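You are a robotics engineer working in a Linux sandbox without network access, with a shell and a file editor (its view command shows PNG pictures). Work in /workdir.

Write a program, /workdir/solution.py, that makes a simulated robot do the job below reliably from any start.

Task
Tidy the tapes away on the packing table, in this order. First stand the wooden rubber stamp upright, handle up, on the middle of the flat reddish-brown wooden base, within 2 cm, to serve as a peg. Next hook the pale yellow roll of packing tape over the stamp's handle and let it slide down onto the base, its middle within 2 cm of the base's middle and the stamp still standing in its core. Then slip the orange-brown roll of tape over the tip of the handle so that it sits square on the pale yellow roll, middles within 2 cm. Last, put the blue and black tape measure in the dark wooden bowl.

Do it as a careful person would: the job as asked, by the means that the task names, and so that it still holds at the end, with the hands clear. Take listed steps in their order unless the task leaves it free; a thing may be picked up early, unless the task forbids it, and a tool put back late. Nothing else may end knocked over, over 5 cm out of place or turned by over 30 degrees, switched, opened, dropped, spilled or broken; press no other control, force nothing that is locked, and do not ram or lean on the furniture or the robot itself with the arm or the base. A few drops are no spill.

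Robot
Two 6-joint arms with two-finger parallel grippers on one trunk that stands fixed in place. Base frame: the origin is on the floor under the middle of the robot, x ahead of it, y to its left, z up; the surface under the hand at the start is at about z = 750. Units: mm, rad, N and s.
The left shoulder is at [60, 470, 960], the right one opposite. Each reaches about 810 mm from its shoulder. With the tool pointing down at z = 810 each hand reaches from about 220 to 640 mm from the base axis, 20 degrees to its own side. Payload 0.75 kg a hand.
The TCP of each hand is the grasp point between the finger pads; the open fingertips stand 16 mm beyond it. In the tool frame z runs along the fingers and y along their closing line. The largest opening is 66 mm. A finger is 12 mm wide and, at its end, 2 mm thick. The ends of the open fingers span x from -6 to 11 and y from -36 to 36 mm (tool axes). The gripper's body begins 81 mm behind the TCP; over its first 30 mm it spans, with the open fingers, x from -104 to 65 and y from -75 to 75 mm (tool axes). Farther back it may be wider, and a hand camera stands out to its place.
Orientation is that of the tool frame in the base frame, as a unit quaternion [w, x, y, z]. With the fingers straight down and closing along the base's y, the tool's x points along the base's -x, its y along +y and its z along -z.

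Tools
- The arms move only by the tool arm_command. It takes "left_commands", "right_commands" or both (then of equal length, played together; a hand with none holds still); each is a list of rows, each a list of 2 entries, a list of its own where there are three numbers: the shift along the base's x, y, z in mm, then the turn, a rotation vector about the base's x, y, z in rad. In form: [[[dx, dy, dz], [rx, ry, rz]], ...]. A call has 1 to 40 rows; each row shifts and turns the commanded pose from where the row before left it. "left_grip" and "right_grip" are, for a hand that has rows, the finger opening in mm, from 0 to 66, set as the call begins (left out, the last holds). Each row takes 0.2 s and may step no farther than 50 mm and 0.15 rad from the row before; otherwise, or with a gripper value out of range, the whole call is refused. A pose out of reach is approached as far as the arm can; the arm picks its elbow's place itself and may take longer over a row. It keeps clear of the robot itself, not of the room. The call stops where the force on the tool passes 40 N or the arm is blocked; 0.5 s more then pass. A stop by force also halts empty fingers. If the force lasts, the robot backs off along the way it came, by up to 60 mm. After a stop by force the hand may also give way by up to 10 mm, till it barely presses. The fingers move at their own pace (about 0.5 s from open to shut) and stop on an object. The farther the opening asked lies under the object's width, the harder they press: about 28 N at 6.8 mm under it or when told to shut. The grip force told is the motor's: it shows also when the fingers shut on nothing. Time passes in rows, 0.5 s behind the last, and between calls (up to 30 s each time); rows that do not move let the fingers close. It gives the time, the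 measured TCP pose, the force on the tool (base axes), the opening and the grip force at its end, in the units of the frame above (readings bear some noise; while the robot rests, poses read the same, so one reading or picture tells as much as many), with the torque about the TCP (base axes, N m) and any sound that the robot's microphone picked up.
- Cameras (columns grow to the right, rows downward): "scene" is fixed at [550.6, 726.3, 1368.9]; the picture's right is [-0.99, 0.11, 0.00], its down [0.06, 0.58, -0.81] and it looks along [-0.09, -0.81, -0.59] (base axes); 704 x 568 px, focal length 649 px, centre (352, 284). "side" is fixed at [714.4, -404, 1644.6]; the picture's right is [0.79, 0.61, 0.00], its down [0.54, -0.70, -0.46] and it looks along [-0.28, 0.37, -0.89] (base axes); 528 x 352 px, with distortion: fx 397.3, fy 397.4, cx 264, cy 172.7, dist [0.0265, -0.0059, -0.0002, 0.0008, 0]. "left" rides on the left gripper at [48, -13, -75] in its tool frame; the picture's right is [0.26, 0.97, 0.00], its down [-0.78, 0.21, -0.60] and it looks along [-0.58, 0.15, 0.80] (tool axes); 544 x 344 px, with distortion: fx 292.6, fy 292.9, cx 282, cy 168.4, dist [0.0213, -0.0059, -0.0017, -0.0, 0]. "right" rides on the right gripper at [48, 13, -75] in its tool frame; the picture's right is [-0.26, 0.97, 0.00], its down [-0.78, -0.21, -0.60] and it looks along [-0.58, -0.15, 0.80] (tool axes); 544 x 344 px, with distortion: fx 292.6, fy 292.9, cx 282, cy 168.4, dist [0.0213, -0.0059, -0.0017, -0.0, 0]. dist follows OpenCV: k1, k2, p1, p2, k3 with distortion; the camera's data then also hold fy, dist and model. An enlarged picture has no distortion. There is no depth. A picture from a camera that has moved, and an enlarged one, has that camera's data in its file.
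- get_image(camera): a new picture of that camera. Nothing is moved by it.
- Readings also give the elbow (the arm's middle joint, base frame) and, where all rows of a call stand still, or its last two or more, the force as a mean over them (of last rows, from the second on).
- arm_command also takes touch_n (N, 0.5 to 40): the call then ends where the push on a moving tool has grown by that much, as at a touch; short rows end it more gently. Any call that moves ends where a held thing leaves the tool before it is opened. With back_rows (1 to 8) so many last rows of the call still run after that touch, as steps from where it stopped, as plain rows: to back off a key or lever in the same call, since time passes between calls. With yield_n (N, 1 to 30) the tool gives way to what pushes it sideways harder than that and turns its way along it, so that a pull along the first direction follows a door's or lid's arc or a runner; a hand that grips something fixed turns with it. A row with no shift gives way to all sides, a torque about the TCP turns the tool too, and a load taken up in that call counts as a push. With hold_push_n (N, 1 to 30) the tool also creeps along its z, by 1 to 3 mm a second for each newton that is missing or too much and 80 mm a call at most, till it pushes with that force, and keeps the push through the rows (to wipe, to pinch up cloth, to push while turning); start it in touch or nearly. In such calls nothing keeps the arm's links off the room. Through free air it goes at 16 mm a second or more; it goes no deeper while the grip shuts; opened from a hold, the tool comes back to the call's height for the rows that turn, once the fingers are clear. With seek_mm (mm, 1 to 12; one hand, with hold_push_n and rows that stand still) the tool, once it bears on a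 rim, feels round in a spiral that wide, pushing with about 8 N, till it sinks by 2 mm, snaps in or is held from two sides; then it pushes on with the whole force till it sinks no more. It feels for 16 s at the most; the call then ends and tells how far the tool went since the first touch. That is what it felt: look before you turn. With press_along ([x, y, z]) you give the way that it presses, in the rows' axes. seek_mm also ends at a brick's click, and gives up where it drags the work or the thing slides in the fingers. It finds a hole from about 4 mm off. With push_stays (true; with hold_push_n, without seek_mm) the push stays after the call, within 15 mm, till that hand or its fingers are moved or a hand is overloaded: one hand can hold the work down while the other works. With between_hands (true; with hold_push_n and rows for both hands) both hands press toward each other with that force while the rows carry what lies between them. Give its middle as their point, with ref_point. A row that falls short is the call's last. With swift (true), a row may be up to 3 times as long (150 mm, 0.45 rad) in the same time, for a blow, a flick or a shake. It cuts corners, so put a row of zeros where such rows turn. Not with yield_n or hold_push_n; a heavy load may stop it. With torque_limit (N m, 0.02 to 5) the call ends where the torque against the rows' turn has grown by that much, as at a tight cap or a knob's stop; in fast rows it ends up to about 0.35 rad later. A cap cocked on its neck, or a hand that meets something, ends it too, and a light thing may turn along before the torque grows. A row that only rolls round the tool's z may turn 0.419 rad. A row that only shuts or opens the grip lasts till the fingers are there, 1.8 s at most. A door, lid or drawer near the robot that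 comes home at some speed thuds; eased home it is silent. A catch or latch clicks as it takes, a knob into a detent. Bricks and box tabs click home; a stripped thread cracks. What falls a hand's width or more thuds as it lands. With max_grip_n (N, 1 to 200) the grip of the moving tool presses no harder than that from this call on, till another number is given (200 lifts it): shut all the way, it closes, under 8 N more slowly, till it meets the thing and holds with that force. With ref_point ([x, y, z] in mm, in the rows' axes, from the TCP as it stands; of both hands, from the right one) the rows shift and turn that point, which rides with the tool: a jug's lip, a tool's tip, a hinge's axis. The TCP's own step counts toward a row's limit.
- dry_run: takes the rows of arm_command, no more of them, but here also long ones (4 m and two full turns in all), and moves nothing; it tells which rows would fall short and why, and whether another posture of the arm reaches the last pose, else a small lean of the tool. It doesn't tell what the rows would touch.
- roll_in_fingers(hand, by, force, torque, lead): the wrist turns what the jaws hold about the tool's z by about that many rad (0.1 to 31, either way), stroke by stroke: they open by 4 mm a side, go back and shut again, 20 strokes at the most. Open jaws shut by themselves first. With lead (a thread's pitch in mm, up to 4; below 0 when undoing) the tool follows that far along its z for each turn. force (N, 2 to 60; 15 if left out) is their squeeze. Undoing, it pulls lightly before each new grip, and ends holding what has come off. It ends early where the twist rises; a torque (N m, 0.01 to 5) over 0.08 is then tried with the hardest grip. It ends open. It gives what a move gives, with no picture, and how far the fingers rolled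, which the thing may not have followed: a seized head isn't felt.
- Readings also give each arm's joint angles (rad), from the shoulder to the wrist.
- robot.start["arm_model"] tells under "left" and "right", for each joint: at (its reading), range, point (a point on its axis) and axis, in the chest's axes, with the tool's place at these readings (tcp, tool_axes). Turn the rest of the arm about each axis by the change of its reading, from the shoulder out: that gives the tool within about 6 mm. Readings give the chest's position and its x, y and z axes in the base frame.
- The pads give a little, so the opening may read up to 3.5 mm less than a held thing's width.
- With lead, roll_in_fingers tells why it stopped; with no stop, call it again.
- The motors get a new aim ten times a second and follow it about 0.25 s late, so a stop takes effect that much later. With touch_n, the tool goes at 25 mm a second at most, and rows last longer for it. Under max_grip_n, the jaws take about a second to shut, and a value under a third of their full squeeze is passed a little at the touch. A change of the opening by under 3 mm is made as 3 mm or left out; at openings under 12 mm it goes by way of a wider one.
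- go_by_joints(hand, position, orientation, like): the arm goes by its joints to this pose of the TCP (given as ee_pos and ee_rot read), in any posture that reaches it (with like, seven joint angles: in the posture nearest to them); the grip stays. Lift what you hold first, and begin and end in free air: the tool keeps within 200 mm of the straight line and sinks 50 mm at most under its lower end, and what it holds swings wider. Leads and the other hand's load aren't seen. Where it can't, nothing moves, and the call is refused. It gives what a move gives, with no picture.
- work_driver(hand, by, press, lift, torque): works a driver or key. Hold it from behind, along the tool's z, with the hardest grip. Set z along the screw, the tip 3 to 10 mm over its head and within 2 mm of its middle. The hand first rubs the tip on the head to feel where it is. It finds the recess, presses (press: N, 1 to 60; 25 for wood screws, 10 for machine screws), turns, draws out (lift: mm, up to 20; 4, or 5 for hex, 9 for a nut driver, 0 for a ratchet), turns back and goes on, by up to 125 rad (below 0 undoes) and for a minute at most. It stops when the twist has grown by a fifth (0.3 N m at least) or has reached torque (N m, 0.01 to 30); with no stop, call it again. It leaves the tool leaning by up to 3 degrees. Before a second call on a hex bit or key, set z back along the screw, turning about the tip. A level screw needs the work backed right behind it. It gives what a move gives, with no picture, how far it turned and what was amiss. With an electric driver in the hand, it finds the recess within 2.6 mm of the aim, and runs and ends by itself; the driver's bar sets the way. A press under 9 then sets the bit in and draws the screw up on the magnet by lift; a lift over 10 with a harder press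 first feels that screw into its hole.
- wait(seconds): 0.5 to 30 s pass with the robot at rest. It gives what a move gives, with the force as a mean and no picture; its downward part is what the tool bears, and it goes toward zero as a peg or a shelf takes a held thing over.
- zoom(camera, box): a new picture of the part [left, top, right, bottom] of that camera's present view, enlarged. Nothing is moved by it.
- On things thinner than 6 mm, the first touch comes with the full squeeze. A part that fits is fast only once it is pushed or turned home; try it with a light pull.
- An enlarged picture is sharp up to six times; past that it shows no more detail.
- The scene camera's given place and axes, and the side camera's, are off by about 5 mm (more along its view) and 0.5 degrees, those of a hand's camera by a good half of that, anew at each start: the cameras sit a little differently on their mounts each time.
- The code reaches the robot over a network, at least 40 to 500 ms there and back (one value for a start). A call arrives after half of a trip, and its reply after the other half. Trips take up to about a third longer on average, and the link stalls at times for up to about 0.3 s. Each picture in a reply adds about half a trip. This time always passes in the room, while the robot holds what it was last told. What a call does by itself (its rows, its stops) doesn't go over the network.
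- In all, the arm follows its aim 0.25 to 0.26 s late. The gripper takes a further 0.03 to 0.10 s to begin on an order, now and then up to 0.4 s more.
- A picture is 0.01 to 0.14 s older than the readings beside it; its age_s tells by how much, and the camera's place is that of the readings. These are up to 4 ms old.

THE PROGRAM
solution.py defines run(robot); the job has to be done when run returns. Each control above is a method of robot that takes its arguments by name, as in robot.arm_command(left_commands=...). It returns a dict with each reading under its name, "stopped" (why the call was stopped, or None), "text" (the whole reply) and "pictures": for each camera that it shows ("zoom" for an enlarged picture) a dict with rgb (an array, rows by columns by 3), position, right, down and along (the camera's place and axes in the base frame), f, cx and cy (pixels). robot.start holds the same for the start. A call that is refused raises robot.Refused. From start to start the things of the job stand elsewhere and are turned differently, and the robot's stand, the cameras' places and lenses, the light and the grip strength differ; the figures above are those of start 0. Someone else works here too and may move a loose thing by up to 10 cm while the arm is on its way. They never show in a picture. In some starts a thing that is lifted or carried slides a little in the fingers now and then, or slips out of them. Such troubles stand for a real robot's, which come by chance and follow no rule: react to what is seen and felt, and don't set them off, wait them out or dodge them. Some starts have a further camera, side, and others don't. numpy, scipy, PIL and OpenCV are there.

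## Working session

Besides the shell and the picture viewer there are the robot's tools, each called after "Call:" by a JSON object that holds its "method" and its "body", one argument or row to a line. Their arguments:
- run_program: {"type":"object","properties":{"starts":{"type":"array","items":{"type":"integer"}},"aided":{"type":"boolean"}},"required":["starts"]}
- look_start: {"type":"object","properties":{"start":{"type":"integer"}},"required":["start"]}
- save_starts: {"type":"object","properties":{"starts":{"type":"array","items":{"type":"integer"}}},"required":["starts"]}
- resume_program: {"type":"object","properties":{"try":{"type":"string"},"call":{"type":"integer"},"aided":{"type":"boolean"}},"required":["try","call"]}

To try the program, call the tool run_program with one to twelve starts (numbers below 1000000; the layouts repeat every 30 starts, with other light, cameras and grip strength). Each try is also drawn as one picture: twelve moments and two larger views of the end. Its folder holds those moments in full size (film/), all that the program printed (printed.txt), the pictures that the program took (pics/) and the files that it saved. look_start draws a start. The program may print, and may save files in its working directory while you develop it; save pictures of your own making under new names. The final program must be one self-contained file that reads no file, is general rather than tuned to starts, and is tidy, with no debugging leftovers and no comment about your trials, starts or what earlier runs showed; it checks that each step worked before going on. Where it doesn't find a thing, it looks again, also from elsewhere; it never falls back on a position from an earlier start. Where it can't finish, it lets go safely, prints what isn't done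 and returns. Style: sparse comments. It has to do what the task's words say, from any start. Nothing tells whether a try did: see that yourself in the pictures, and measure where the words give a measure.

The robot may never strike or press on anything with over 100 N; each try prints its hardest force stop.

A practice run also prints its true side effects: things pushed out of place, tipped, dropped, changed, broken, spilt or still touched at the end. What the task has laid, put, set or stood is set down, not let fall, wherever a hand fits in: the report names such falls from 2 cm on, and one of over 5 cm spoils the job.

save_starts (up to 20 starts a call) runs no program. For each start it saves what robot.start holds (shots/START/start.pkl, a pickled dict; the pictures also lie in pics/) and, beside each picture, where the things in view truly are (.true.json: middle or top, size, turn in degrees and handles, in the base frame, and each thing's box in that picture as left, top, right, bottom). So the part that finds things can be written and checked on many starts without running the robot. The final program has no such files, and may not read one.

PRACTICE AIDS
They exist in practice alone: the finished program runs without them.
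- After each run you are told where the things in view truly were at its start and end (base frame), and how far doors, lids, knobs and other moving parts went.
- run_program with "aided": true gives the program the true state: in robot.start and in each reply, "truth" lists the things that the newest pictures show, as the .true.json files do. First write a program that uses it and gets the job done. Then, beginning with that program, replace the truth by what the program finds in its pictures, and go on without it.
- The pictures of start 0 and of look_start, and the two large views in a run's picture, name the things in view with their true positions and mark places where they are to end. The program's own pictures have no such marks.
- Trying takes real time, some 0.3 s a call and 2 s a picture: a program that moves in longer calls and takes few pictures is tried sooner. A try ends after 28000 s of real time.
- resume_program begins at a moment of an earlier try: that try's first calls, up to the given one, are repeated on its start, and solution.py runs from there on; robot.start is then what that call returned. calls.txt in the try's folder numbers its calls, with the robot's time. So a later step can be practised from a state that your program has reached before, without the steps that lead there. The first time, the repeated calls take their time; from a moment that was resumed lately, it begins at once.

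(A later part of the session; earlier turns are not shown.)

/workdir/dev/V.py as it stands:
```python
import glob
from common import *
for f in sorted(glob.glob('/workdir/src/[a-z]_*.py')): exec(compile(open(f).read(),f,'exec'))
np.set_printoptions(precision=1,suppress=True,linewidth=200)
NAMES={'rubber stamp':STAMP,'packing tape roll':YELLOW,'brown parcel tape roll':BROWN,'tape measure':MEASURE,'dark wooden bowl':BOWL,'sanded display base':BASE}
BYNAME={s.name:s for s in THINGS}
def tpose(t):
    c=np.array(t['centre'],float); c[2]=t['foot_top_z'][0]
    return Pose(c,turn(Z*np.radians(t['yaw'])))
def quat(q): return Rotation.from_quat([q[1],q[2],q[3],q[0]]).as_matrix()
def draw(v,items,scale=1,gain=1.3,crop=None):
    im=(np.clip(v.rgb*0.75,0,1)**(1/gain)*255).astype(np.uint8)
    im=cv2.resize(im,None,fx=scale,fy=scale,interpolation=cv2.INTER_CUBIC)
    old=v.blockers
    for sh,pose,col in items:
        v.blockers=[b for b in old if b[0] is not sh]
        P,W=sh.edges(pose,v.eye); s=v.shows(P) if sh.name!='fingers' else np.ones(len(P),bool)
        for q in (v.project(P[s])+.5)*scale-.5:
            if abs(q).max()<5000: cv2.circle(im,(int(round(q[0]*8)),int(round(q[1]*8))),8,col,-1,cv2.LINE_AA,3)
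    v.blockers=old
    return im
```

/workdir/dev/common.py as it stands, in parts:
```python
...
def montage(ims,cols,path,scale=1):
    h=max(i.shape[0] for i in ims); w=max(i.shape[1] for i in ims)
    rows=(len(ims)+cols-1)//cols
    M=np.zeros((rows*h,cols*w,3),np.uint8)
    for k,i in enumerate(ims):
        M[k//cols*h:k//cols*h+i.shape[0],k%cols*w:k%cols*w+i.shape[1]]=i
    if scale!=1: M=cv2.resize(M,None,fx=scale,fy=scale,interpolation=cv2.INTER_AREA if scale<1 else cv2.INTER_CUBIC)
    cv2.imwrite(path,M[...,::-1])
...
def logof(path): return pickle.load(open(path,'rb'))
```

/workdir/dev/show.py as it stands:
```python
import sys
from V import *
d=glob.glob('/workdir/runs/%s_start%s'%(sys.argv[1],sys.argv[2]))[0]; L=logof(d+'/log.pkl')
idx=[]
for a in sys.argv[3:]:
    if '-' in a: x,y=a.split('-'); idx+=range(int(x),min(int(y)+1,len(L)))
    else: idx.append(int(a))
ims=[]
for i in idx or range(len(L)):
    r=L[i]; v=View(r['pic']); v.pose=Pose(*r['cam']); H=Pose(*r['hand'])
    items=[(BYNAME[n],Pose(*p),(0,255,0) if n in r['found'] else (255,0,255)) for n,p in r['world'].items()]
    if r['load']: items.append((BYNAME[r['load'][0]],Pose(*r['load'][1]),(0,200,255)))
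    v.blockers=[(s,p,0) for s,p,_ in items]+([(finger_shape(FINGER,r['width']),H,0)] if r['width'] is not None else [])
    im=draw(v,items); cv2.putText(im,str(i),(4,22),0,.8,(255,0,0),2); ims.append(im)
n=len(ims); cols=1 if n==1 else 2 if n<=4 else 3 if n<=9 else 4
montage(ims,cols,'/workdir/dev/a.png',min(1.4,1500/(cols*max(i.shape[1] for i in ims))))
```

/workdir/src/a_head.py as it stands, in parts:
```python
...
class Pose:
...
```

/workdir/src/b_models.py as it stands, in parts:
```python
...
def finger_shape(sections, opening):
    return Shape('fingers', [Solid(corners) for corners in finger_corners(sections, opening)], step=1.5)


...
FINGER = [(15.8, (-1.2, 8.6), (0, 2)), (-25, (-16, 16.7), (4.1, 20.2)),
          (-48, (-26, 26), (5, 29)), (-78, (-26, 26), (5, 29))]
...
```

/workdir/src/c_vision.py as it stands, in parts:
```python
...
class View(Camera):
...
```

Call:
{"method": "run_program", "body": {
  "starts": [17,0],
  "aided": true
}}

```text
start 17: the program ran to its end; ended at 94 s after 53 calls; force stops 0; side effects: packing tape is still touched; packing tape does not stay where it was left; picture: runs/011_start17/film.png
truly, at the start (base frame, mm): rubber stamp middle [462.0, -245.0, 789.0], turned 90.0 degrees; sanded display base middle [422.0, 3.0, 760.0], turned -103.0 degrees; packing tape roll middle [347.0, -176.0, 774.0], turned -103.0 degrees; brown parcel tape roll middle [433.0, 134.0, 774.0], turned 103.0 degrees; tape measure middle [419.0, 372.0, 783.0], turned -14.0 degrees; wood bowl top [554.0, 316.0, 757.0], turned 10.0 degrees; dark wooden bowl middle [554.0, 316.0, 778.0], turned 10.0 degrees; dark red pen middle [577.0, 63.0, 757.0], turned 78.0 degrees
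truly, at the end (base frame, mm): rubber stamp middle [418.0, 4.0, 809.0], turned 177.0 degrees; sanded display base middle [422.0, 3.0, 760.0], turned -103.0 degrees; packing tape roll middle [400.0, -9.0, 825.0], turned -180.0 degrees; brown parcel tape roll middle [433.0, 134.0, 774.0], turned 103.0 degrees; tape measure middle [419.0, 372.0, 783.0], turned -14.0 degrees; wood bowl top [554.0, 316.0, 757.0], turned 10.0 degrees; dark red pen middle [577.0, 63.0, 757.0], turned 78.0 degrees; white wrapping sheet middle [697.0, -119.0, 751.0], its own corners [[767.0, -358.0, 751.0], [886.0, 45.0, 751.0], [627.0, 121.0, 752.0], [508.0, -282.0, 750.0]], 100% lying open; white wrapping sheet middle [706.0, -128.0, 751.0], its own corners [[786.0, -364.0, 751.0], [888.0, 43.0, 751.0], [626.0, 109.0, 751.0], [524.0, -299.0, 750.0]], 100% lying open; white wrapping sheet middle [715.0, -122.0, 750.0], its own corners [[806.0, -354.0, 750.0], [889.0, 57.0, 750.0], [624.0, 111.0, 750.0], [541.0, -301.0, 750.0]], 100% lying open; white wrapping sheet middle [722.0, -128.0, 750.0], its own corners [[823.0, -356.0, 750.0], [888.0, 59.0, 750.0], [621.0, 101.0, 750.0], [556.0, -314.0, 750.0]], 100% lying open; carving wrapped in paper middle [625.0, -363.0, 766.0], turned 174.0 degrees; dark wooden bowl middle [554.0, 316.0, 778.0], turned 10.0 degrees
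CRASH  place
    self.find(arm, support, hand, 40)
    ~~~~~~~~~^^^^^^^^^^^^^^^^^^^^^^^^
  File "solution.py", line 968, in g
    r=f(self,*a,**k); return r
  File "solution.py", line 864, in find
    raise Trouble(f'the {shape.name} is not where it was')
<run_path>.Trouble: the stamp is not where it was

start 0: the program ran to its end; ended at 196 s after 117 calls; force stops 1, the hardest at 40 N; side effects: wood bowl was pushed out of place; tape measure is still touched; picture: runs/011_start0/film.png
truly, at the start (base frame, mm): rubber stamp middle [542.0, -340.0, 789.0], turned 90.0 degrees; sanded display base middle [428.0, -77.0, 760.0], turned 45.0 degrees; packing tape roll middle [393.0, -251.0, 774.0], turned 14.0 degrees; brown parcel tape roll middle [408.0, 103.0, 774.0], turned -49.0 degrees; tape measure middle [402.0, 325.0, 783.0], turned 43.0 degrees; wood bowl top [689.0, 111.0, 757.0], turned -4.0 degrees; dark red pen middle [627.0, -37.0, 757.0], turned 78.0 degrees; dark wooden bowl middle [689.0, 111.0, 778.0], turned -4.0 degrees
truly, at the end (base frame, mm): rubber stamp middle [429.0, -78.0, 809.0], turned 117.0 degrees; sanded display base middle [428.0, -77.0, 760.0], turned 45.0 degrees; packing tape roll middle [428.0, -80.0, 794.0], turned -56.0 degrees; brown parcel tape roll middle [430.0, -74.0, 842.0], turned 3.0 degrees; tape measure middle [672.0, 118.0, 843.0], turned 160.0 degrees; wood bowl top [750.0, 77.0, 757.0], turned -3.0 degrees; dark wooden bowl middle [750.0, 77.0, 778.0], turned -3.0 degrees; dark red pen middle [627.0, -37.0, 757.0], turned 78.0 degrees; wooden dark dolphin carving middle [915.0, 119.0, 776.0], turned 46.0 degrees; wooden stingray carving middle [943.0, 210.0, 783.0], turned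 -144.0 degrees; wooden tan dolphin carving middle [959.0, 171.0, 784.0], turned -127.0 degrees; tape reel middle [961.0, 7.0, 800.0], turned -121.0 degrees; wooden orange shark carving middle [990.0, 117.0, 768.0], turned -98.0 degrees; tape dispenser middle [975.0, 4.0, 794.0], turned 78.0 degrees; white wrapping sheet middle [747.0, -219.0, 751.0], its own corners [[817.0, -459.0, 751.0], [936.0, -56.0, 751.0], [677.0, 21.0, 752.0], [558.0, -382.0, 750.0]], 100% lying open; white wrapping sheet middle [765.0, -222.0, 750.0], its own corners [[855.0, -455.0, 750.0], [939.0, -43.0, 750.0], [675.0, 11.0, 750.0], [591.0, -401.0, 750.0]], 100% lying open
CRASH n.py", line 633, in command
    raise Trouble(f"the {self.side} arm stopped: {reply['stopped']}")
<run_path>.Trouble: the left arm stopped: stopped in row 2 (left hand): the force on the tool passed its limit at 40 N (the readings are from after the stop); the commanded pose is now the measured one
```

```bash
cd /workdir; cut -c1-190 runs/011_start0/log.txt | head -260; python dev/show.py 011 0 0-11
```

```text
  0     0 survey
  0     0   world yello [ 393 -266  774] brown [407  95 774] base [428 -88 760] stamp [ 545 -355  789] bowl [692 105 778] tape  [401 319 784]
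  0     0 pick stamp
  0     0 park left
  1    12     l 5 [ 1 -2 50] -> [ 342.3   89.9 1045.8] F [-16  21 -11] w 65.9 
  2    17     l 23 [-56 402  12] -> [ 290.9  491.  1060. ] F [14  1  4] w 65.9 
  3    18     l 2 [  0  -1 -10] -> [ 290.6  489.7 1051.2] F [13  2  7] w 65.9 
  4    19     r 3 [0 0 0] -> [ 357.  -217.8 1061.9] F [1 0 1] w 65.9 
  4    19 find right stamp
  5    22     r 12 [ 150 -127   -6] -> [ 504.2 -344.9 1057.3] F [-17  -4  -7] w 65.9 
  6    25     r 10 [  -6   -1 -156] -> [ 500.4 -347.2  907.3] F [3 0 6] w 65.9 
  6    25 look right stamp
  7    25   #0 stamp 0.89/0.83/1.00 | tilt [1.1 1.7] off [  3.8 -18.6   0.4]
  8    27     r 3 [0 0 0] -> [ 499.7 -347.7  905.8] F [ 0 -1  5] w 58.0 
  9    29     r 8 [ 43  12 -52] -> [ 542.  -336.   855.2] F [3 0 6] w 58.0 
  9    29 look right stamp
 10    29   #1 stamp 0.85/0.82/0.78 | tilt [1.1 1.6] off [  3.3 -16.9  -0.4]
 11    31     r 5 [  2  -4 -39] -> [ 543.  -338.   815.7] F [3 2 6] w 58.0 
 12    32     r 3 [0 0 0] -> [ 542.9 -338.5  814.1] F [-2  0  6] w 28.3 
 13    34     r 5 [ 8  3 53] -> [ 543.9 -337.8  842.1] F [  0   0 -10] w 28.3 
 13    34       TRUE stamp [543, -339, 817] yaw 90 tilt 0 foot 778
 13    34 look right
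 14    34   #2  | tilt [1.1 1.6] off [  3.3 -16.9  -0.4]
 14    34      load [ 5.6  0.1 24.3] tilt 0.4 mid [ 545.8 -354.9  816.8] 0.92/0.81/0.83
 14    34 place right
 14    34 find right base
 15    36     r 4 [-1  0 39] -> [ 545.5 -337.6  880.4] F [-1  0 -9] w 28.3 
 15    36       TRUE stamp [544, -339, 855] yaw 90 tilt 0 foot 816
 16    41     r 20 [-163  313  -21] -> [386.9 -27.3 878.8] F [-11 -18  -2] w 28.3 
 16    41       TRUE stamp [388, -32, 858] yaw 117 tilt 0 foot 818
 17    42     r 2 [-3  0 -8] -> [385.7 -25.1 874.3] F [3 4 5] w 28.3 
 17    42       TRUE stamp [386, -30, 853] yaw 118 tilt 1 foot 814
 17    42 look right base
 18    42   #3 base 0.94/0.94/0.41 bowl 0.81/0.81/0.97 | tilt [1.4 1.9] off [ -0.6 -15.3   5.4]
 18    42      load [ 5.8  0.1 23.8] tilt 0.4 mid [383.6 -41.6 855.3] 0.85/0.77/0.84
 19    44     r 5 [ 49 -45  23] -> [430.3 -71.1 875.6] F [15 19 -2] w 28.3 
 19    44       TRUE stamp [431, -75, 853] yaw 117 tilt 1 foot 813
 20    45     r 3 [ -4  -3 -56] -> [429.3 -73.  842.8] F [2 2 5] w 28.3 
 20    45       TRUE stamp [430, -77, 821] yaw 117 tilt 1 foot 781
 21    46     r 2 [4 2 1] -> [429.7 -72.2 839.4] F [-14 -15   0] w 28.3 
 21    46       TRUE stamp [430, -75, 818] yaw 117 tilt 1 foot 778
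 21    46 look right base
 22    46   #4 base 1.00/0.87/0.26 bowl 0.82/0.81/0.78 | tilt [1.3 1.9] off [  1.4 -13.2   3.9]
 22    46      load [ 5.8  0.2 23.8] tilt 0.2 mid [429.5 -86.4 818.9] 0.87/0.84/0.83
 23    48     r 2 [ 1 -1 21] -> [428.9 -73.8 840.9] F [15 17 -4] w 28.3 
 23    48       TRUE stamp [429, -77, 818] yaw 117 tilt 1 foot 779
 24    49     r 4 [ -4  -5 -37] -> [429.3 -74.8 831. ] F [ 8 10 11] w 28.3 
 24    49       TRUE stamp [429, -78, 809] yaw 117 tilt 0 foot 770
 25    50     r 3 [0 0 0] -> [428.5 -75.7 827.9] F [1 3 4] w 38.4 
 26    53     r 8 [ 4  6 81] -> [429.3 -74.5 882.2] F [-1 -1 -9] w 38.4 
 27    54     r 3 [0 0 0] -> [429.2 -74.7 883.1] F [ 1  2 -9] w 65.9 
 27    54 find right stamp
 28    55     r 2 [ 0  0 17] -> [429.9 -73.8 898.4] F [ 0 -1 -8] w 65.9 
 29    57     r 4 [-34 -27  -4] -> [ 399.  -100.6  903.7] F [14 15 -1] w 65.9 
 29    57 look right stamp
 30    57   #5 base 0.97/0.84/0.54 bowl 0.80/0.82/1.00 stamp 0.79/0.92/1.00 | tilt [1.5 1.4] off [  3.4 -14.9   2.8]
 30    57   world yello [ 393 -266  774] brown [407  95 774] base [429 -87 760] bowl [680 113 778] tape  [401 319 784] stamp [429 -89 809]
 30    57 pick yellow roll
 30    57 park left
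 31    59     r 3 [0 0 0] -> [ 398.5 -101.   904. ] F [12 14 -1] w 65.9 
 31    59 find right yellow roll
 32    62     r 15 [  -6 -249   -4] -> [ 393.2 -346.   909.7] F [15  4 -4] w 65.9 
 33    64     r 2 [ 1 -1 -6] -> [ 393.4 -348.6  904.7] F [16  2 -2] w 65.9 
 34    65     r 3 [ -2   0 -34] -> [ 393.4 -348.7  882.6] F [ 1 -1  6] w 65.9 
 34    65 look right yellow roll
 35    65   #6 yello 0.82/0.98/1.00 brown 0.77/0.89/0.95 base 0.95/0.86/0.86 bowl 0.80/0.83/0.45 tape  0.80/1.00/0.54 stamp 0.77/0.92/1.00 | tilt [1.5 1.7] off [  4.8 -15.5   0.9]
 36    67     r 3 [0 0 0] -> [ 392.5 -348.3  879.6] F [2 1 4] w 34.0 
 37    70     r 11 [ 39 100 -57] -> [ 431.7 -248.9  823.7] F [2 1 6] w 34.0 
 37    70 look right yellow roll
 38    70   #7 yello 0.91/0.91/0.33 base 0.94/0.99/0.46 stamp 0.79/0.90/0.72 | tilt [0.8 2.3] off [  1.1 -14.1   3.8]
 39    72     r 2 [10  1  1] -> [ 436.2 -248.7  820.6] F [-12  -5   5] w 34.0 
 40    73     r 5 [ -5   0 -34] -> [ 437.  -248.4  790.6] F [3 1 6] w 34.0 
 41    75     r 3 [0 0 0] -> [ 435.9 -248.4  789.3] F [-6 -4  4] w 11.4 
 41    75       TRUE yellow roll [393, -247, 774] yaw 9 tilt 0 foot 750
 42    77     r 5 [ 8  4 48] -> [ 436.7 -247.8  816.8] F [ -2  -1 -12] w 11.4 
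 42    77       TRUE yellow roll [394, -247, 802] yaw 9 tilt 0 foot 777
 42    77 look right
 43    77   #8  | tilt [0.8 2.3] off [  1.1 -14.1   3.8]
 43    77      load [ 5.1 43.9 13.7] tilt 3.4 mid [ 393.8 -264.7  806.4] 0.87/0.55/0.16
 43    77 place right
 43    77 find right stamp
 44    79     r 6 [-2 -1 91] -> [ 439.4 -245.6  906.4] F [ -1   1 -12] w 11.4 
 44    79       TRUE yellow roll [396, -246, 891] yaw 10 tilt 1 foot 867
 45    83     r 15 [-45 220 -19] -> [397.5 -27.9 902.1] F [ -9 -16  -2] w 11.4 
 45    83       TRUE yellow roll [383, 6, 887] yaw -54 tilt 3 foot 860
 46    84     r 2 [ 1  2 25] -> [396.8 -24.5 905.8] F [15 22 -2] w 11.2 
 46    84       TRUE yellow roll [382, 10, 893] yaw -54 tilt 3 foot 866
 47    85     r 4 [ -1  -4 -74] -> [396.2 -27.4 857.1] F [1 4 5] w 11.2 
 47    85       TRUE yellow roll [381, 8, 844] yaw -54 tilt 3 foot 818
 47    85 look right stamp
 48    85   #9 stamp 0.87/0.75/0.83 | tilt [1.5 1.3] off [ -7.1 -17.1   2.6]
 48    85      load [ 3.3 43.6 15.6] tilt 3.0 mid [369.9  -5.5 843.6] 0.95/0.39/0.16
 49    87     r 4 [ 3  5 80] -> [397.1 -25.  906.9] F [  0   0 -11] w 11.4 
 49    87       TRUE yellow roll [382, 10, 894] yaw -54 tilt 3 foot 867
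 50    89     r 7 [ 50 -89  -2] -> [ 448.9 -109.7  912.7] F [16 16 -4] w 11.2 
 50    89       TRUE yellow roll [432, -74, 899] yaw -54 tilt 1 foot 874
 51    90     r 2 [  0  -3 -34] -> [ 447.9 -113.3  902.1] F [2 2 6] w 11.2 
 51    90       TRUE yellow roll [431, -77, 888] yaw -54 tilt 1 foot 863
 52    92     r 8 [ -2   2 -69] -> [ 447.5 -114.2  834. ] F [2 1 4] w 11.2 
 52    92       TRUE yellow roll [431, -78, 819] yaw -54 tilt 1 foot 795
 53    93     r 2 [4 5 3] -> [ 449.4 -111.5  831.9] F [-14 -14  -2] w 11.2 
 53    93       TRUE yellow roll [432, -75, 817] yaw -54 tilt 0 foot 793
 53    93 look right stamp
 54    93   #10 stamp 0.88/0.45/0.43 | tilt [1.5 1.3] off [ -3.3 -13.    1.2]
 54    93      load [ 3.6 43.3 15.4] tilt 1.2 mid [425.5 -86.5 817.1] 0.84/0.57/0.16
 55    95     r 2 [-4 -3 21] -> [ 444.3 -115.3  834. ] F [16 16 -6] w 11.2 
 55    95       TRUE yellow roll [429, -79, 819] yaw -56 tilt 1 foot 795
 56    97     r 7 [ -4  -5 -49] -> [ 443.6 -116.7  808.8] F [2 2 8] w 11.2 
 56    97       TRUE yellow roll [428, -80, 795] yaw -56 tilt 1 foot 770
 57    98     r 3 [0 0 0] -> [ 443.7 -116.7  808.5] F [2 1 5] w 21.3 
 58   101     r 8 [ 5  6 79] -> [ 444.8 -114.1  861.5] F [ 0 -1 -9] w 21.3 
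 59   102     r 3 [0 0 0] -> [ 445.2 -113.7  862.8] F [ 1  2 -7] w 65.9 
 59   102 find right yellow roll
 60   104     r 3 [ 0  0 24] -> [ 445.1 -113.9  885.8] F [ 0  0 -9] w 65.9 
 61   105     r 5 [-72   5  -4] -> [ 377.3 -107.9  890.9] F [12 14 -3] w 65.9 
 61   105 look right yellow roll
 62   105   #11 base 0.76/0.80/0.25 bowl 0.82/0.82/1.00 stamp 0.75/0.78/0.74 yello 0.84/0.87/0.67 | tilt [1.5 1.4] off [ -1.7 -17.2   2.3]
 62   105   world brown [392  95 774] base [418 -92 760] bowl [671 113 778] tape  [377 326 784] stamp [422 -89 809] yello [422 -90 794]
 62   105 pick brown roll
 62   105 park left
 63   107     r 3 [0 0 0] -> [ 376.6 -108.4  890.9] F [12 13 -2] w 65.9 
 63   107 find right brown roll
 64   110     r 11 [-67 168 -17] -> [310.2  58.  885.4] F [ -5 -20   0] w 65.9 
 65   111     r 2 [ 3  3 30] -> [310.1  60.7 890.5] F [ 0 -1 -9] w 65.9 
 66   112     r 2 [ -2  -7 -42] -> [309.9  58.8 878.5] F [0 4 6] w 65.9 
 66   112 look right brown roll
 67   112   #12 brown 0.82/0.76/1.00 bowl 0.72/0.76/1.00 | tilt [1.8 0.4] off [ -1.  -23.4   3.6]
 68   114     r 3 [0 0 0] -> [310.9  58.  877.3] F [0 2 5] w 35.9 
 69   117     r 12 [112  16 -59] -> [421.4  73.4 818.3] F [3 5 5] w 35.9 
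 70   118     r 2 [2 4 8] -> [424.1  74.4 820.5] F [-14 -27   2] w 35.9 
 70   118 look right brown roll
 71   118   #13 brown 0.94/0.92/0.35 bowl 0.79/0.81/0.75 | tilt [1.8 0.2] off [ -3.7 -17.    2.5]
 72   120     r 2 [ 5 -3 30] -> [425.7  71.2 823.8] F [15 30 -5] w 35.9 
 73   121     r 5 [ -2 -10 -68] -> [425.6  66.  786.5] F [2 5 6] w 35.9 
 74   122     r 2 [-1  7  4] -> [425.2  68.6 785.7] F [-14 -25   4] w 35.9 
 75   124     r 3 [0 0 0] -> [425.7  68.9 785.8] F [-13 -23   4] w 12.3 
 76   126     r 5 [ 4  7 61] -> [425.2  70.4 810.9] F [  1   2 -11] w 12.3 
 76   126       TRUE brown roll [407, 103, 799] yaw -48 tilt 1 foot 775
 76   126 look right
 77   126   #14  | tilt [1.8 0.2] off [ -3.7 -17.    2.5]
 77   126      load [ 7.9 43.3 11.2] tilt 1.6 mid [398.1  89.8 799.8] 0.73/0.51/0.21
 77   126 place right
 77   126 find right yellow roll
 78   128     r 7 [-1 -2 96] -> [426.8  75.8 911.7] F [ 4  8 -7] w 12.3 
 78   128       TRUE brown roll [409, 108, 900] yaw -48 tilt 1 foot 875
 79   132     r 14 [ -64 -203  -18] -> [ 364.4 -126.2  914.1] F [12 12 -6] w 11.8 
 79   132       TRUE brown roll [322, -121, 904] yaw 4 tilt 5 foot 874
 80   133     r 2 [ -4   3 -22] -> [ 362.  -124.1  909. ] F [2 1 5] w 11.8 
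 80   133       TRUE brown roll [320, -119, 898] yaw 4 tilt 4 foot 870
 80   133 look right yellow roll
 81   133   #15 stamp 0.76/0.81/0.64 yello 0.77/0.82/0.47 | tilt [2.1 0.8] off [ -6.9 -16.2   0.9]
 81   133      load [ 4.5 42.7 12.5] tilt 4.3 mid [ 313.1 -133.2  896.2] 0.64/0.60/0.20
 82   135     r 8 [109  41   1] -> [466.5 -83.5 903.1] F [-16 -13  -3] w 11.8 
 82   135       TRUE brown roll [426, -80, 889] yaw 4 tilt 1 foot 864
 83   136     r 2 [ 3  2 30] -> [468.  -82.6 907.2] F [  0   2 -11] w 11.8 
 83   136       TRUE brown roll [427, -79, 893] yaw 4 tilt 1 foot 868
 84   138     r 2 [ -5  -3 -32] -> [467.1 -83.5 903.8] F [5 3 4] w 11.8 
 84   138       TRUE brown roll [426, -80, 890] yaw 4 tilt 1 foot 864
 85   139     r 5 [ -2   2 -34] -> [466.6 -83.3 872.5] F [4 1 5] w 11.8 
 85   139       TRUE brown roll [426, -79, 858] yaw 4 tilt 1 foot 833
 86   140     r 2 [5 1 1] -> [467.5 -83.2 869.9] F [-8 -6  2] w 11.8 
 86   140       TRUE brown roll [427, -79, 856] yaw 3 tilt 1 foot 830
 86   140 look right yellow roll
 87   140   #16  | tilt [2.1 0.8] off [ -6.9 -16.2   0.9]
 87   140      load [ 6.3 43.1 11.3] tilt 1.9 mid [418.8 -94.8 854.6] 0.86/0.75/0.19
 88   142     r 2 [ 0  1 -3] -> [468.1 -82.  865.5] F [-16 -12  -2] w 11.8 
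 88   142       TRUE brown roll [427, -77, 853] yaw 3 tilt 1 foot 828
 89   143     r 2 [ 2  5 25] -> [469.7 -80.3 869.4] F [-1 -1 -9] w 11.8 
 89   143       TRUE brown roll [428, -76, 856] yaw 3 tilt 1 foot 832
 90   144     r 2 [-2 -4 -5] -> [468.  -81.  866.7] F [17 14 -4] w 11.8 
 90   144       TRUE brown roll [427, -77, 854] yaw 3 tilt 1 foot 829
 91   145     r 4 [ -3  -3 -37] -> [468.2 -82.4 854.8] F [-1 -1  6] w 11.8 
 91   145       TRUE brown roll [426, -77, 842] yaw 3 tilt 1 foot 817
 92   146     r 3 [ 2  5 -2] -> [470.8 -80.2 854.9] F [-15 -12   6] w 11.8 
 92   146       TRUE brown roll [429, -75, 842] yaw 3 tilt 0 foot 818
 93   148     r 3 [0 0 0] -> [470.8 -79.9 850.8] F [-3 -2  5] w 21.7 
 94   150     r 8 [ 2  2 78] -> [469.7 -78.4 902. ] F [ -1   0 -10] w 21.7 
 95   151     r 3 [0 0 0] -> [469.5 -78.4 904. ] F [-1  0 -8] w 65.9 
 95   151 find right brown roll
 96   153     r 3 [ 0  0 22] -> [470.2 -77.8 923.3] F [ 0  1 -8] w 65.9 
 97   154     r 6 [-48 -78  -5] -> [ 423.6 -153.8  930.1] F [14 10 -1] w 65.9 
 97   154 look right brown roll
 98   154   #17 bowl 0.81/0.91/0.47 tape  0.90/0.96/1.00 brown 0.84/0.95/0.74 | tilt [2.7 1.3] off [ -4.2 -19.4   1.5]
 98   154   world base [418 -92 760] bowl [680 110 778] tape  [380 314 784] stamp [422 -90 809] yello [419 -93 794] brown [422 -91 842]
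 98   154 pick tape measure
 98   154 park right
 99   157     r 8 [  0  -1 122] -> [ 427.  -152.6 1047.8] F [ 0  1 -9] w 65.9 
100   162     r 20 [-135 -317   -9] -> [ 293.3 -470.6 1058.8] F [12  2  4] w 65.9 
101   163     r 2 [  4   1 -15] -> [ 293. -470. 1050.] F [0 1 7] w 65.9 
102   164     l 3 [0 0 0] -> [ 288.2  489.6 1052.1] F [ 0  0 -1] w 65.9 
102   164 find left tape measure
103   171     l 32 [139 -76  -6] -> [ 426.3  414.6 1044.9] F [-19  -2  -5] w 65.9 
104   172     l 2 [-8  0 18] -> [ 423.8  414.6 1053.3] F [23  4  4] w 65.9 
105   175     l 10 [  -1    0 -179] -> [418.7 413.1 888.7] F [4 0 6] w 65.9 
105   175 look left tape measure
106   175   #18 tape  0.78/0.88/0.61 | tilt [-0.9 -0.1] off [-33.8 -10.2  -1.8]
107   177     l 3 [0 0 0] -> [418.3 413.  888.2] F [3 1 6] w 65.9 
108   179     l 10 [ -3 -87 -41] -> [415.3 326.4 848.2] F [4 0 6] w 65.9 
108   179 look left tape measure
109   179   #19 tape  0.82/0.96/0.43 | tilt [-0.7 -0.2] off [-29.4 -14.5  -3.6]
110   181     l 2 [ 1  5 15] -> [411.5 330.7 847.4] F [18 -2 -7] w 65.9 
111   183     l 6 [ -1  -2 -59] -> [411.8 330.4 802.5] F [-9  3  6] w 65.9 
112   184     l 3 [0 0 0] -> [412.8 330.4 802. ] F [-3  0  5] w 31.7 
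113   186     l 5 [ 4  0 44] -> [411.2 331.5 827.6] F [  3  -2 -12] w 31.7 
113   186       TRUE tape measure [400, 327, 809] yaw 43 tilt 1 foot 775
113   186 look left
114   186   #20  | tilt [-0.7 -0.2] off [-29.4 -14.5  -3.6]
114   186      load [ 7.4 -1.3 13.4] tilt 0.6 mid [377.8 314.7 809.4] 0.69/0.61/0.56
114   186 place left
114   186 find left bowl
115   188     l 4 [-1  0 51] -> [411.  331.2 877.8] F [ -3   1 -13] w 31.7 
115   188       TRUE tape measure [401, 327, 858] yaw 43 tilt 1 foot 824
116   195     l 31 [ 247 -211  -21] -> [659.9 122.9 861. ] F [-25  18   1] w 31.7 
116   195       TRUE tape measure [669, 121, 840] yaw 160 tilt 9 foot 801
116   195       TRUE bowl [748, 78, 778] yaw -3 tilt 0 foot 750
117   196     l 2 [ 5  0 45] -> [661.7 121.7 864. ] F [-23  17  -1] w 31.7 stopped in row 2 (left hand): the force on the tool passed its limit at 40 N (the readings are from after the stop)
117   196       TRUE tape measure [672, 118, 843] yaw 160 tilt 7 foot 806
117   196       TRUE bowl [750, 77, 778] yaw -3 tilt 0 foot 750
117   196 TROUBLE the left arm stopped: stopped in row 2 (left hand): the force on the tool passed its limit at 40 N (the readings are from after the stop); the commanded pose is now the mea
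117   196   world base [418 -92 760] bowl [680 110 778] stamp [422 -90 809] yello [419 -93 794] brown [422 -91 842]
117   196 Traceback (most recent call last):
  File "solution.py", line 992, in run
    try: _run(spy)
         ~~~~^^^^^
  File "solution.py", line 936, in run
    Job(robot).work()
    ~~~~~~~~~~~~~~~^^
  File "solution.py", line 930, in work
    self.place(self.pick(shape))
    ~~~~~~~~~~^^^^^^^^^^^^^^^^^^
  File "solution.py", line 968, in g
    r=f(self,*a,**k); return r
  File "solution.py", line 897, in place
    self.find(arm, support, hand, 40)
    ~~~~~~~~~^^^^^^^^^^^^^^^^^^^^^^^^
  File "solution.py", line 968, in g
    r=f(self,*a,**k); return r
  File "solution.py", line 862, in find
    self.travel(arm, viewpoint(arm, hand, shape, self.world[shape], self.others(shape), distance))
    ~~~~~~~~~~~^^^^^^^^^^^^^^^^^^^^^^^^^^^^^^^^^^^^^^^^^^^^^^^^^^^^^^^^^^^^^^^^^^^^^^^^^^^^^^^^^^^
  File "solution.py", line 857, in travel
    arm.settle(over[1], within=5, tries=1)
    ~~~~~~~~~~^^^^^^^^^^^^^^^^^^^^^^^^^^^^
  File "solution.py", line 640, in settle
    self.move(hand)
    ~~~~~~~~~^^^^^^
  File "solution.py", line 625, in move
    self.command(rows[first:first + 40], **options)
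    ~~~~~~~~~~~~^^^^^^^^^^^^^^^^^^^^^^^^^^^^^^^^^^^
  File "solution.py", line 633, in command
    raise Trouble(f"the {self.side} arm stopped: {reply['stopped']}")
<run_path>.Trouble: the left arm stopped: stopped in row 2 (left hand): the force on the tool passed its limit at 40 N (the readings are from after the stop); the commanded pose is now the m

117   196 cpu 16
```

View /workdir/dev/a.png

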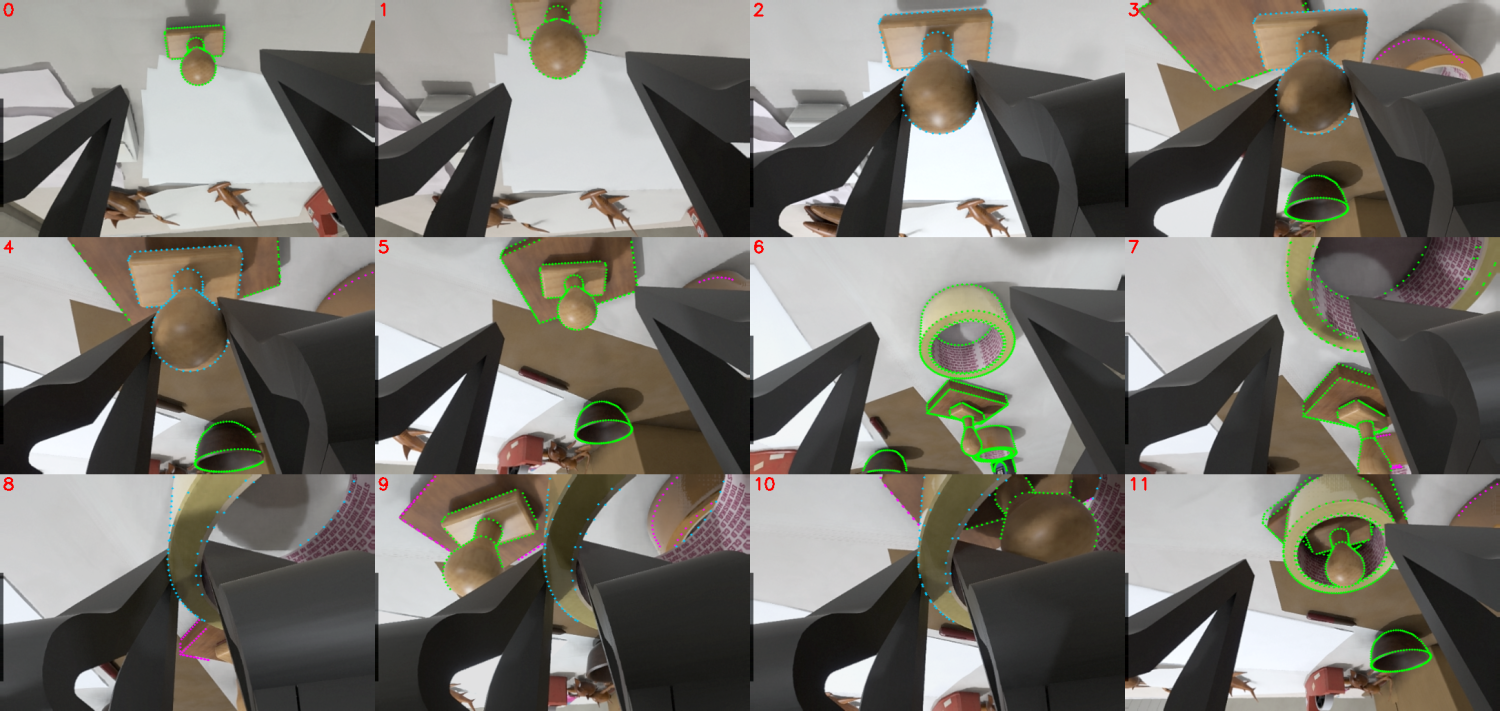

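```bash
cd /workdir; cat > dev/t11.py <<'EOF'
from V import *
ims=[]
for run,i in (('011_start0',2),('011_start0',9),('011_start0',14),('011_start0',16),('011_start0',20),('011_start17',9)):
    L=logof('../runs/%s/log.pkl'%run); r=L[min(i,len(L)-1)]; v=View(r['pic']); v.pose=Pose(*r['cam']); H=Pose(*r['hand'])
    items=[(finger_shape(FINGER,r['width']),H,(255,0,0))]
    if r['load']: items.append((BYNAME[r['load'][0]],Pose(*r['load'][1]),(0,200,255)))
    items+=[(BYNAME[n],Pose(*p),(0,255,0)) for n,p in r['world'].items() if n=='stamp']
    ims.append(draw(v,items,gain=2.2))
montage(ims,2,'a.png',1.35)
EOF
cd dev; python t11.py; tail -32 ../runs/011_start17/log.txt | head -18 | cut -c1-170
```

```text
 51    92     r 18 [ 15 127 -18] -> [411.4 -50.5 897. ] F [-11 -17  -3] w 12.1 
 51    92       TRUE yellow roll [401, -9, 880] yaw -179 tilt 3 foot 853
 52    94     r 5 [  0  -4 -61] -> [410.2 -51.4 839.9] F [-1 -1  3] w 12.1 
 52    94       TRUE stamp [418, 4, 809] yaw 177 tilt 0 foot 770
 52    94       TRUE yellow roll [400, -9, 825] yaw -180 tilt 3 foot 798
 52    94 look right stamp
 53    94   #9  | tilt [1.8 0.9] off [ 1.5 -6.4  8.5]
 53    94      load [ 6.  43.6 13.9] tilt 1.6 mid [399.4 -16.3 832.3] 0.78/0.61/0.20
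 53    94 TROUBLE the stamp is not where it was
 53    94   world brown [415 136 774] base [412   4 760] bowl [535 313 778] tape  [422 357 784] stamp [415   9 809]
 53    94 Traceback (most recent call last):
  File "solution.py", line 992, in run
    try: _run(spy)
         ~~~~^^^^^
  File "solution.py", line 936, in run
    Job(robot).work()
    ~~~~~~~~~~~~~~~^^
  File "solution.py", line 930, in work
```

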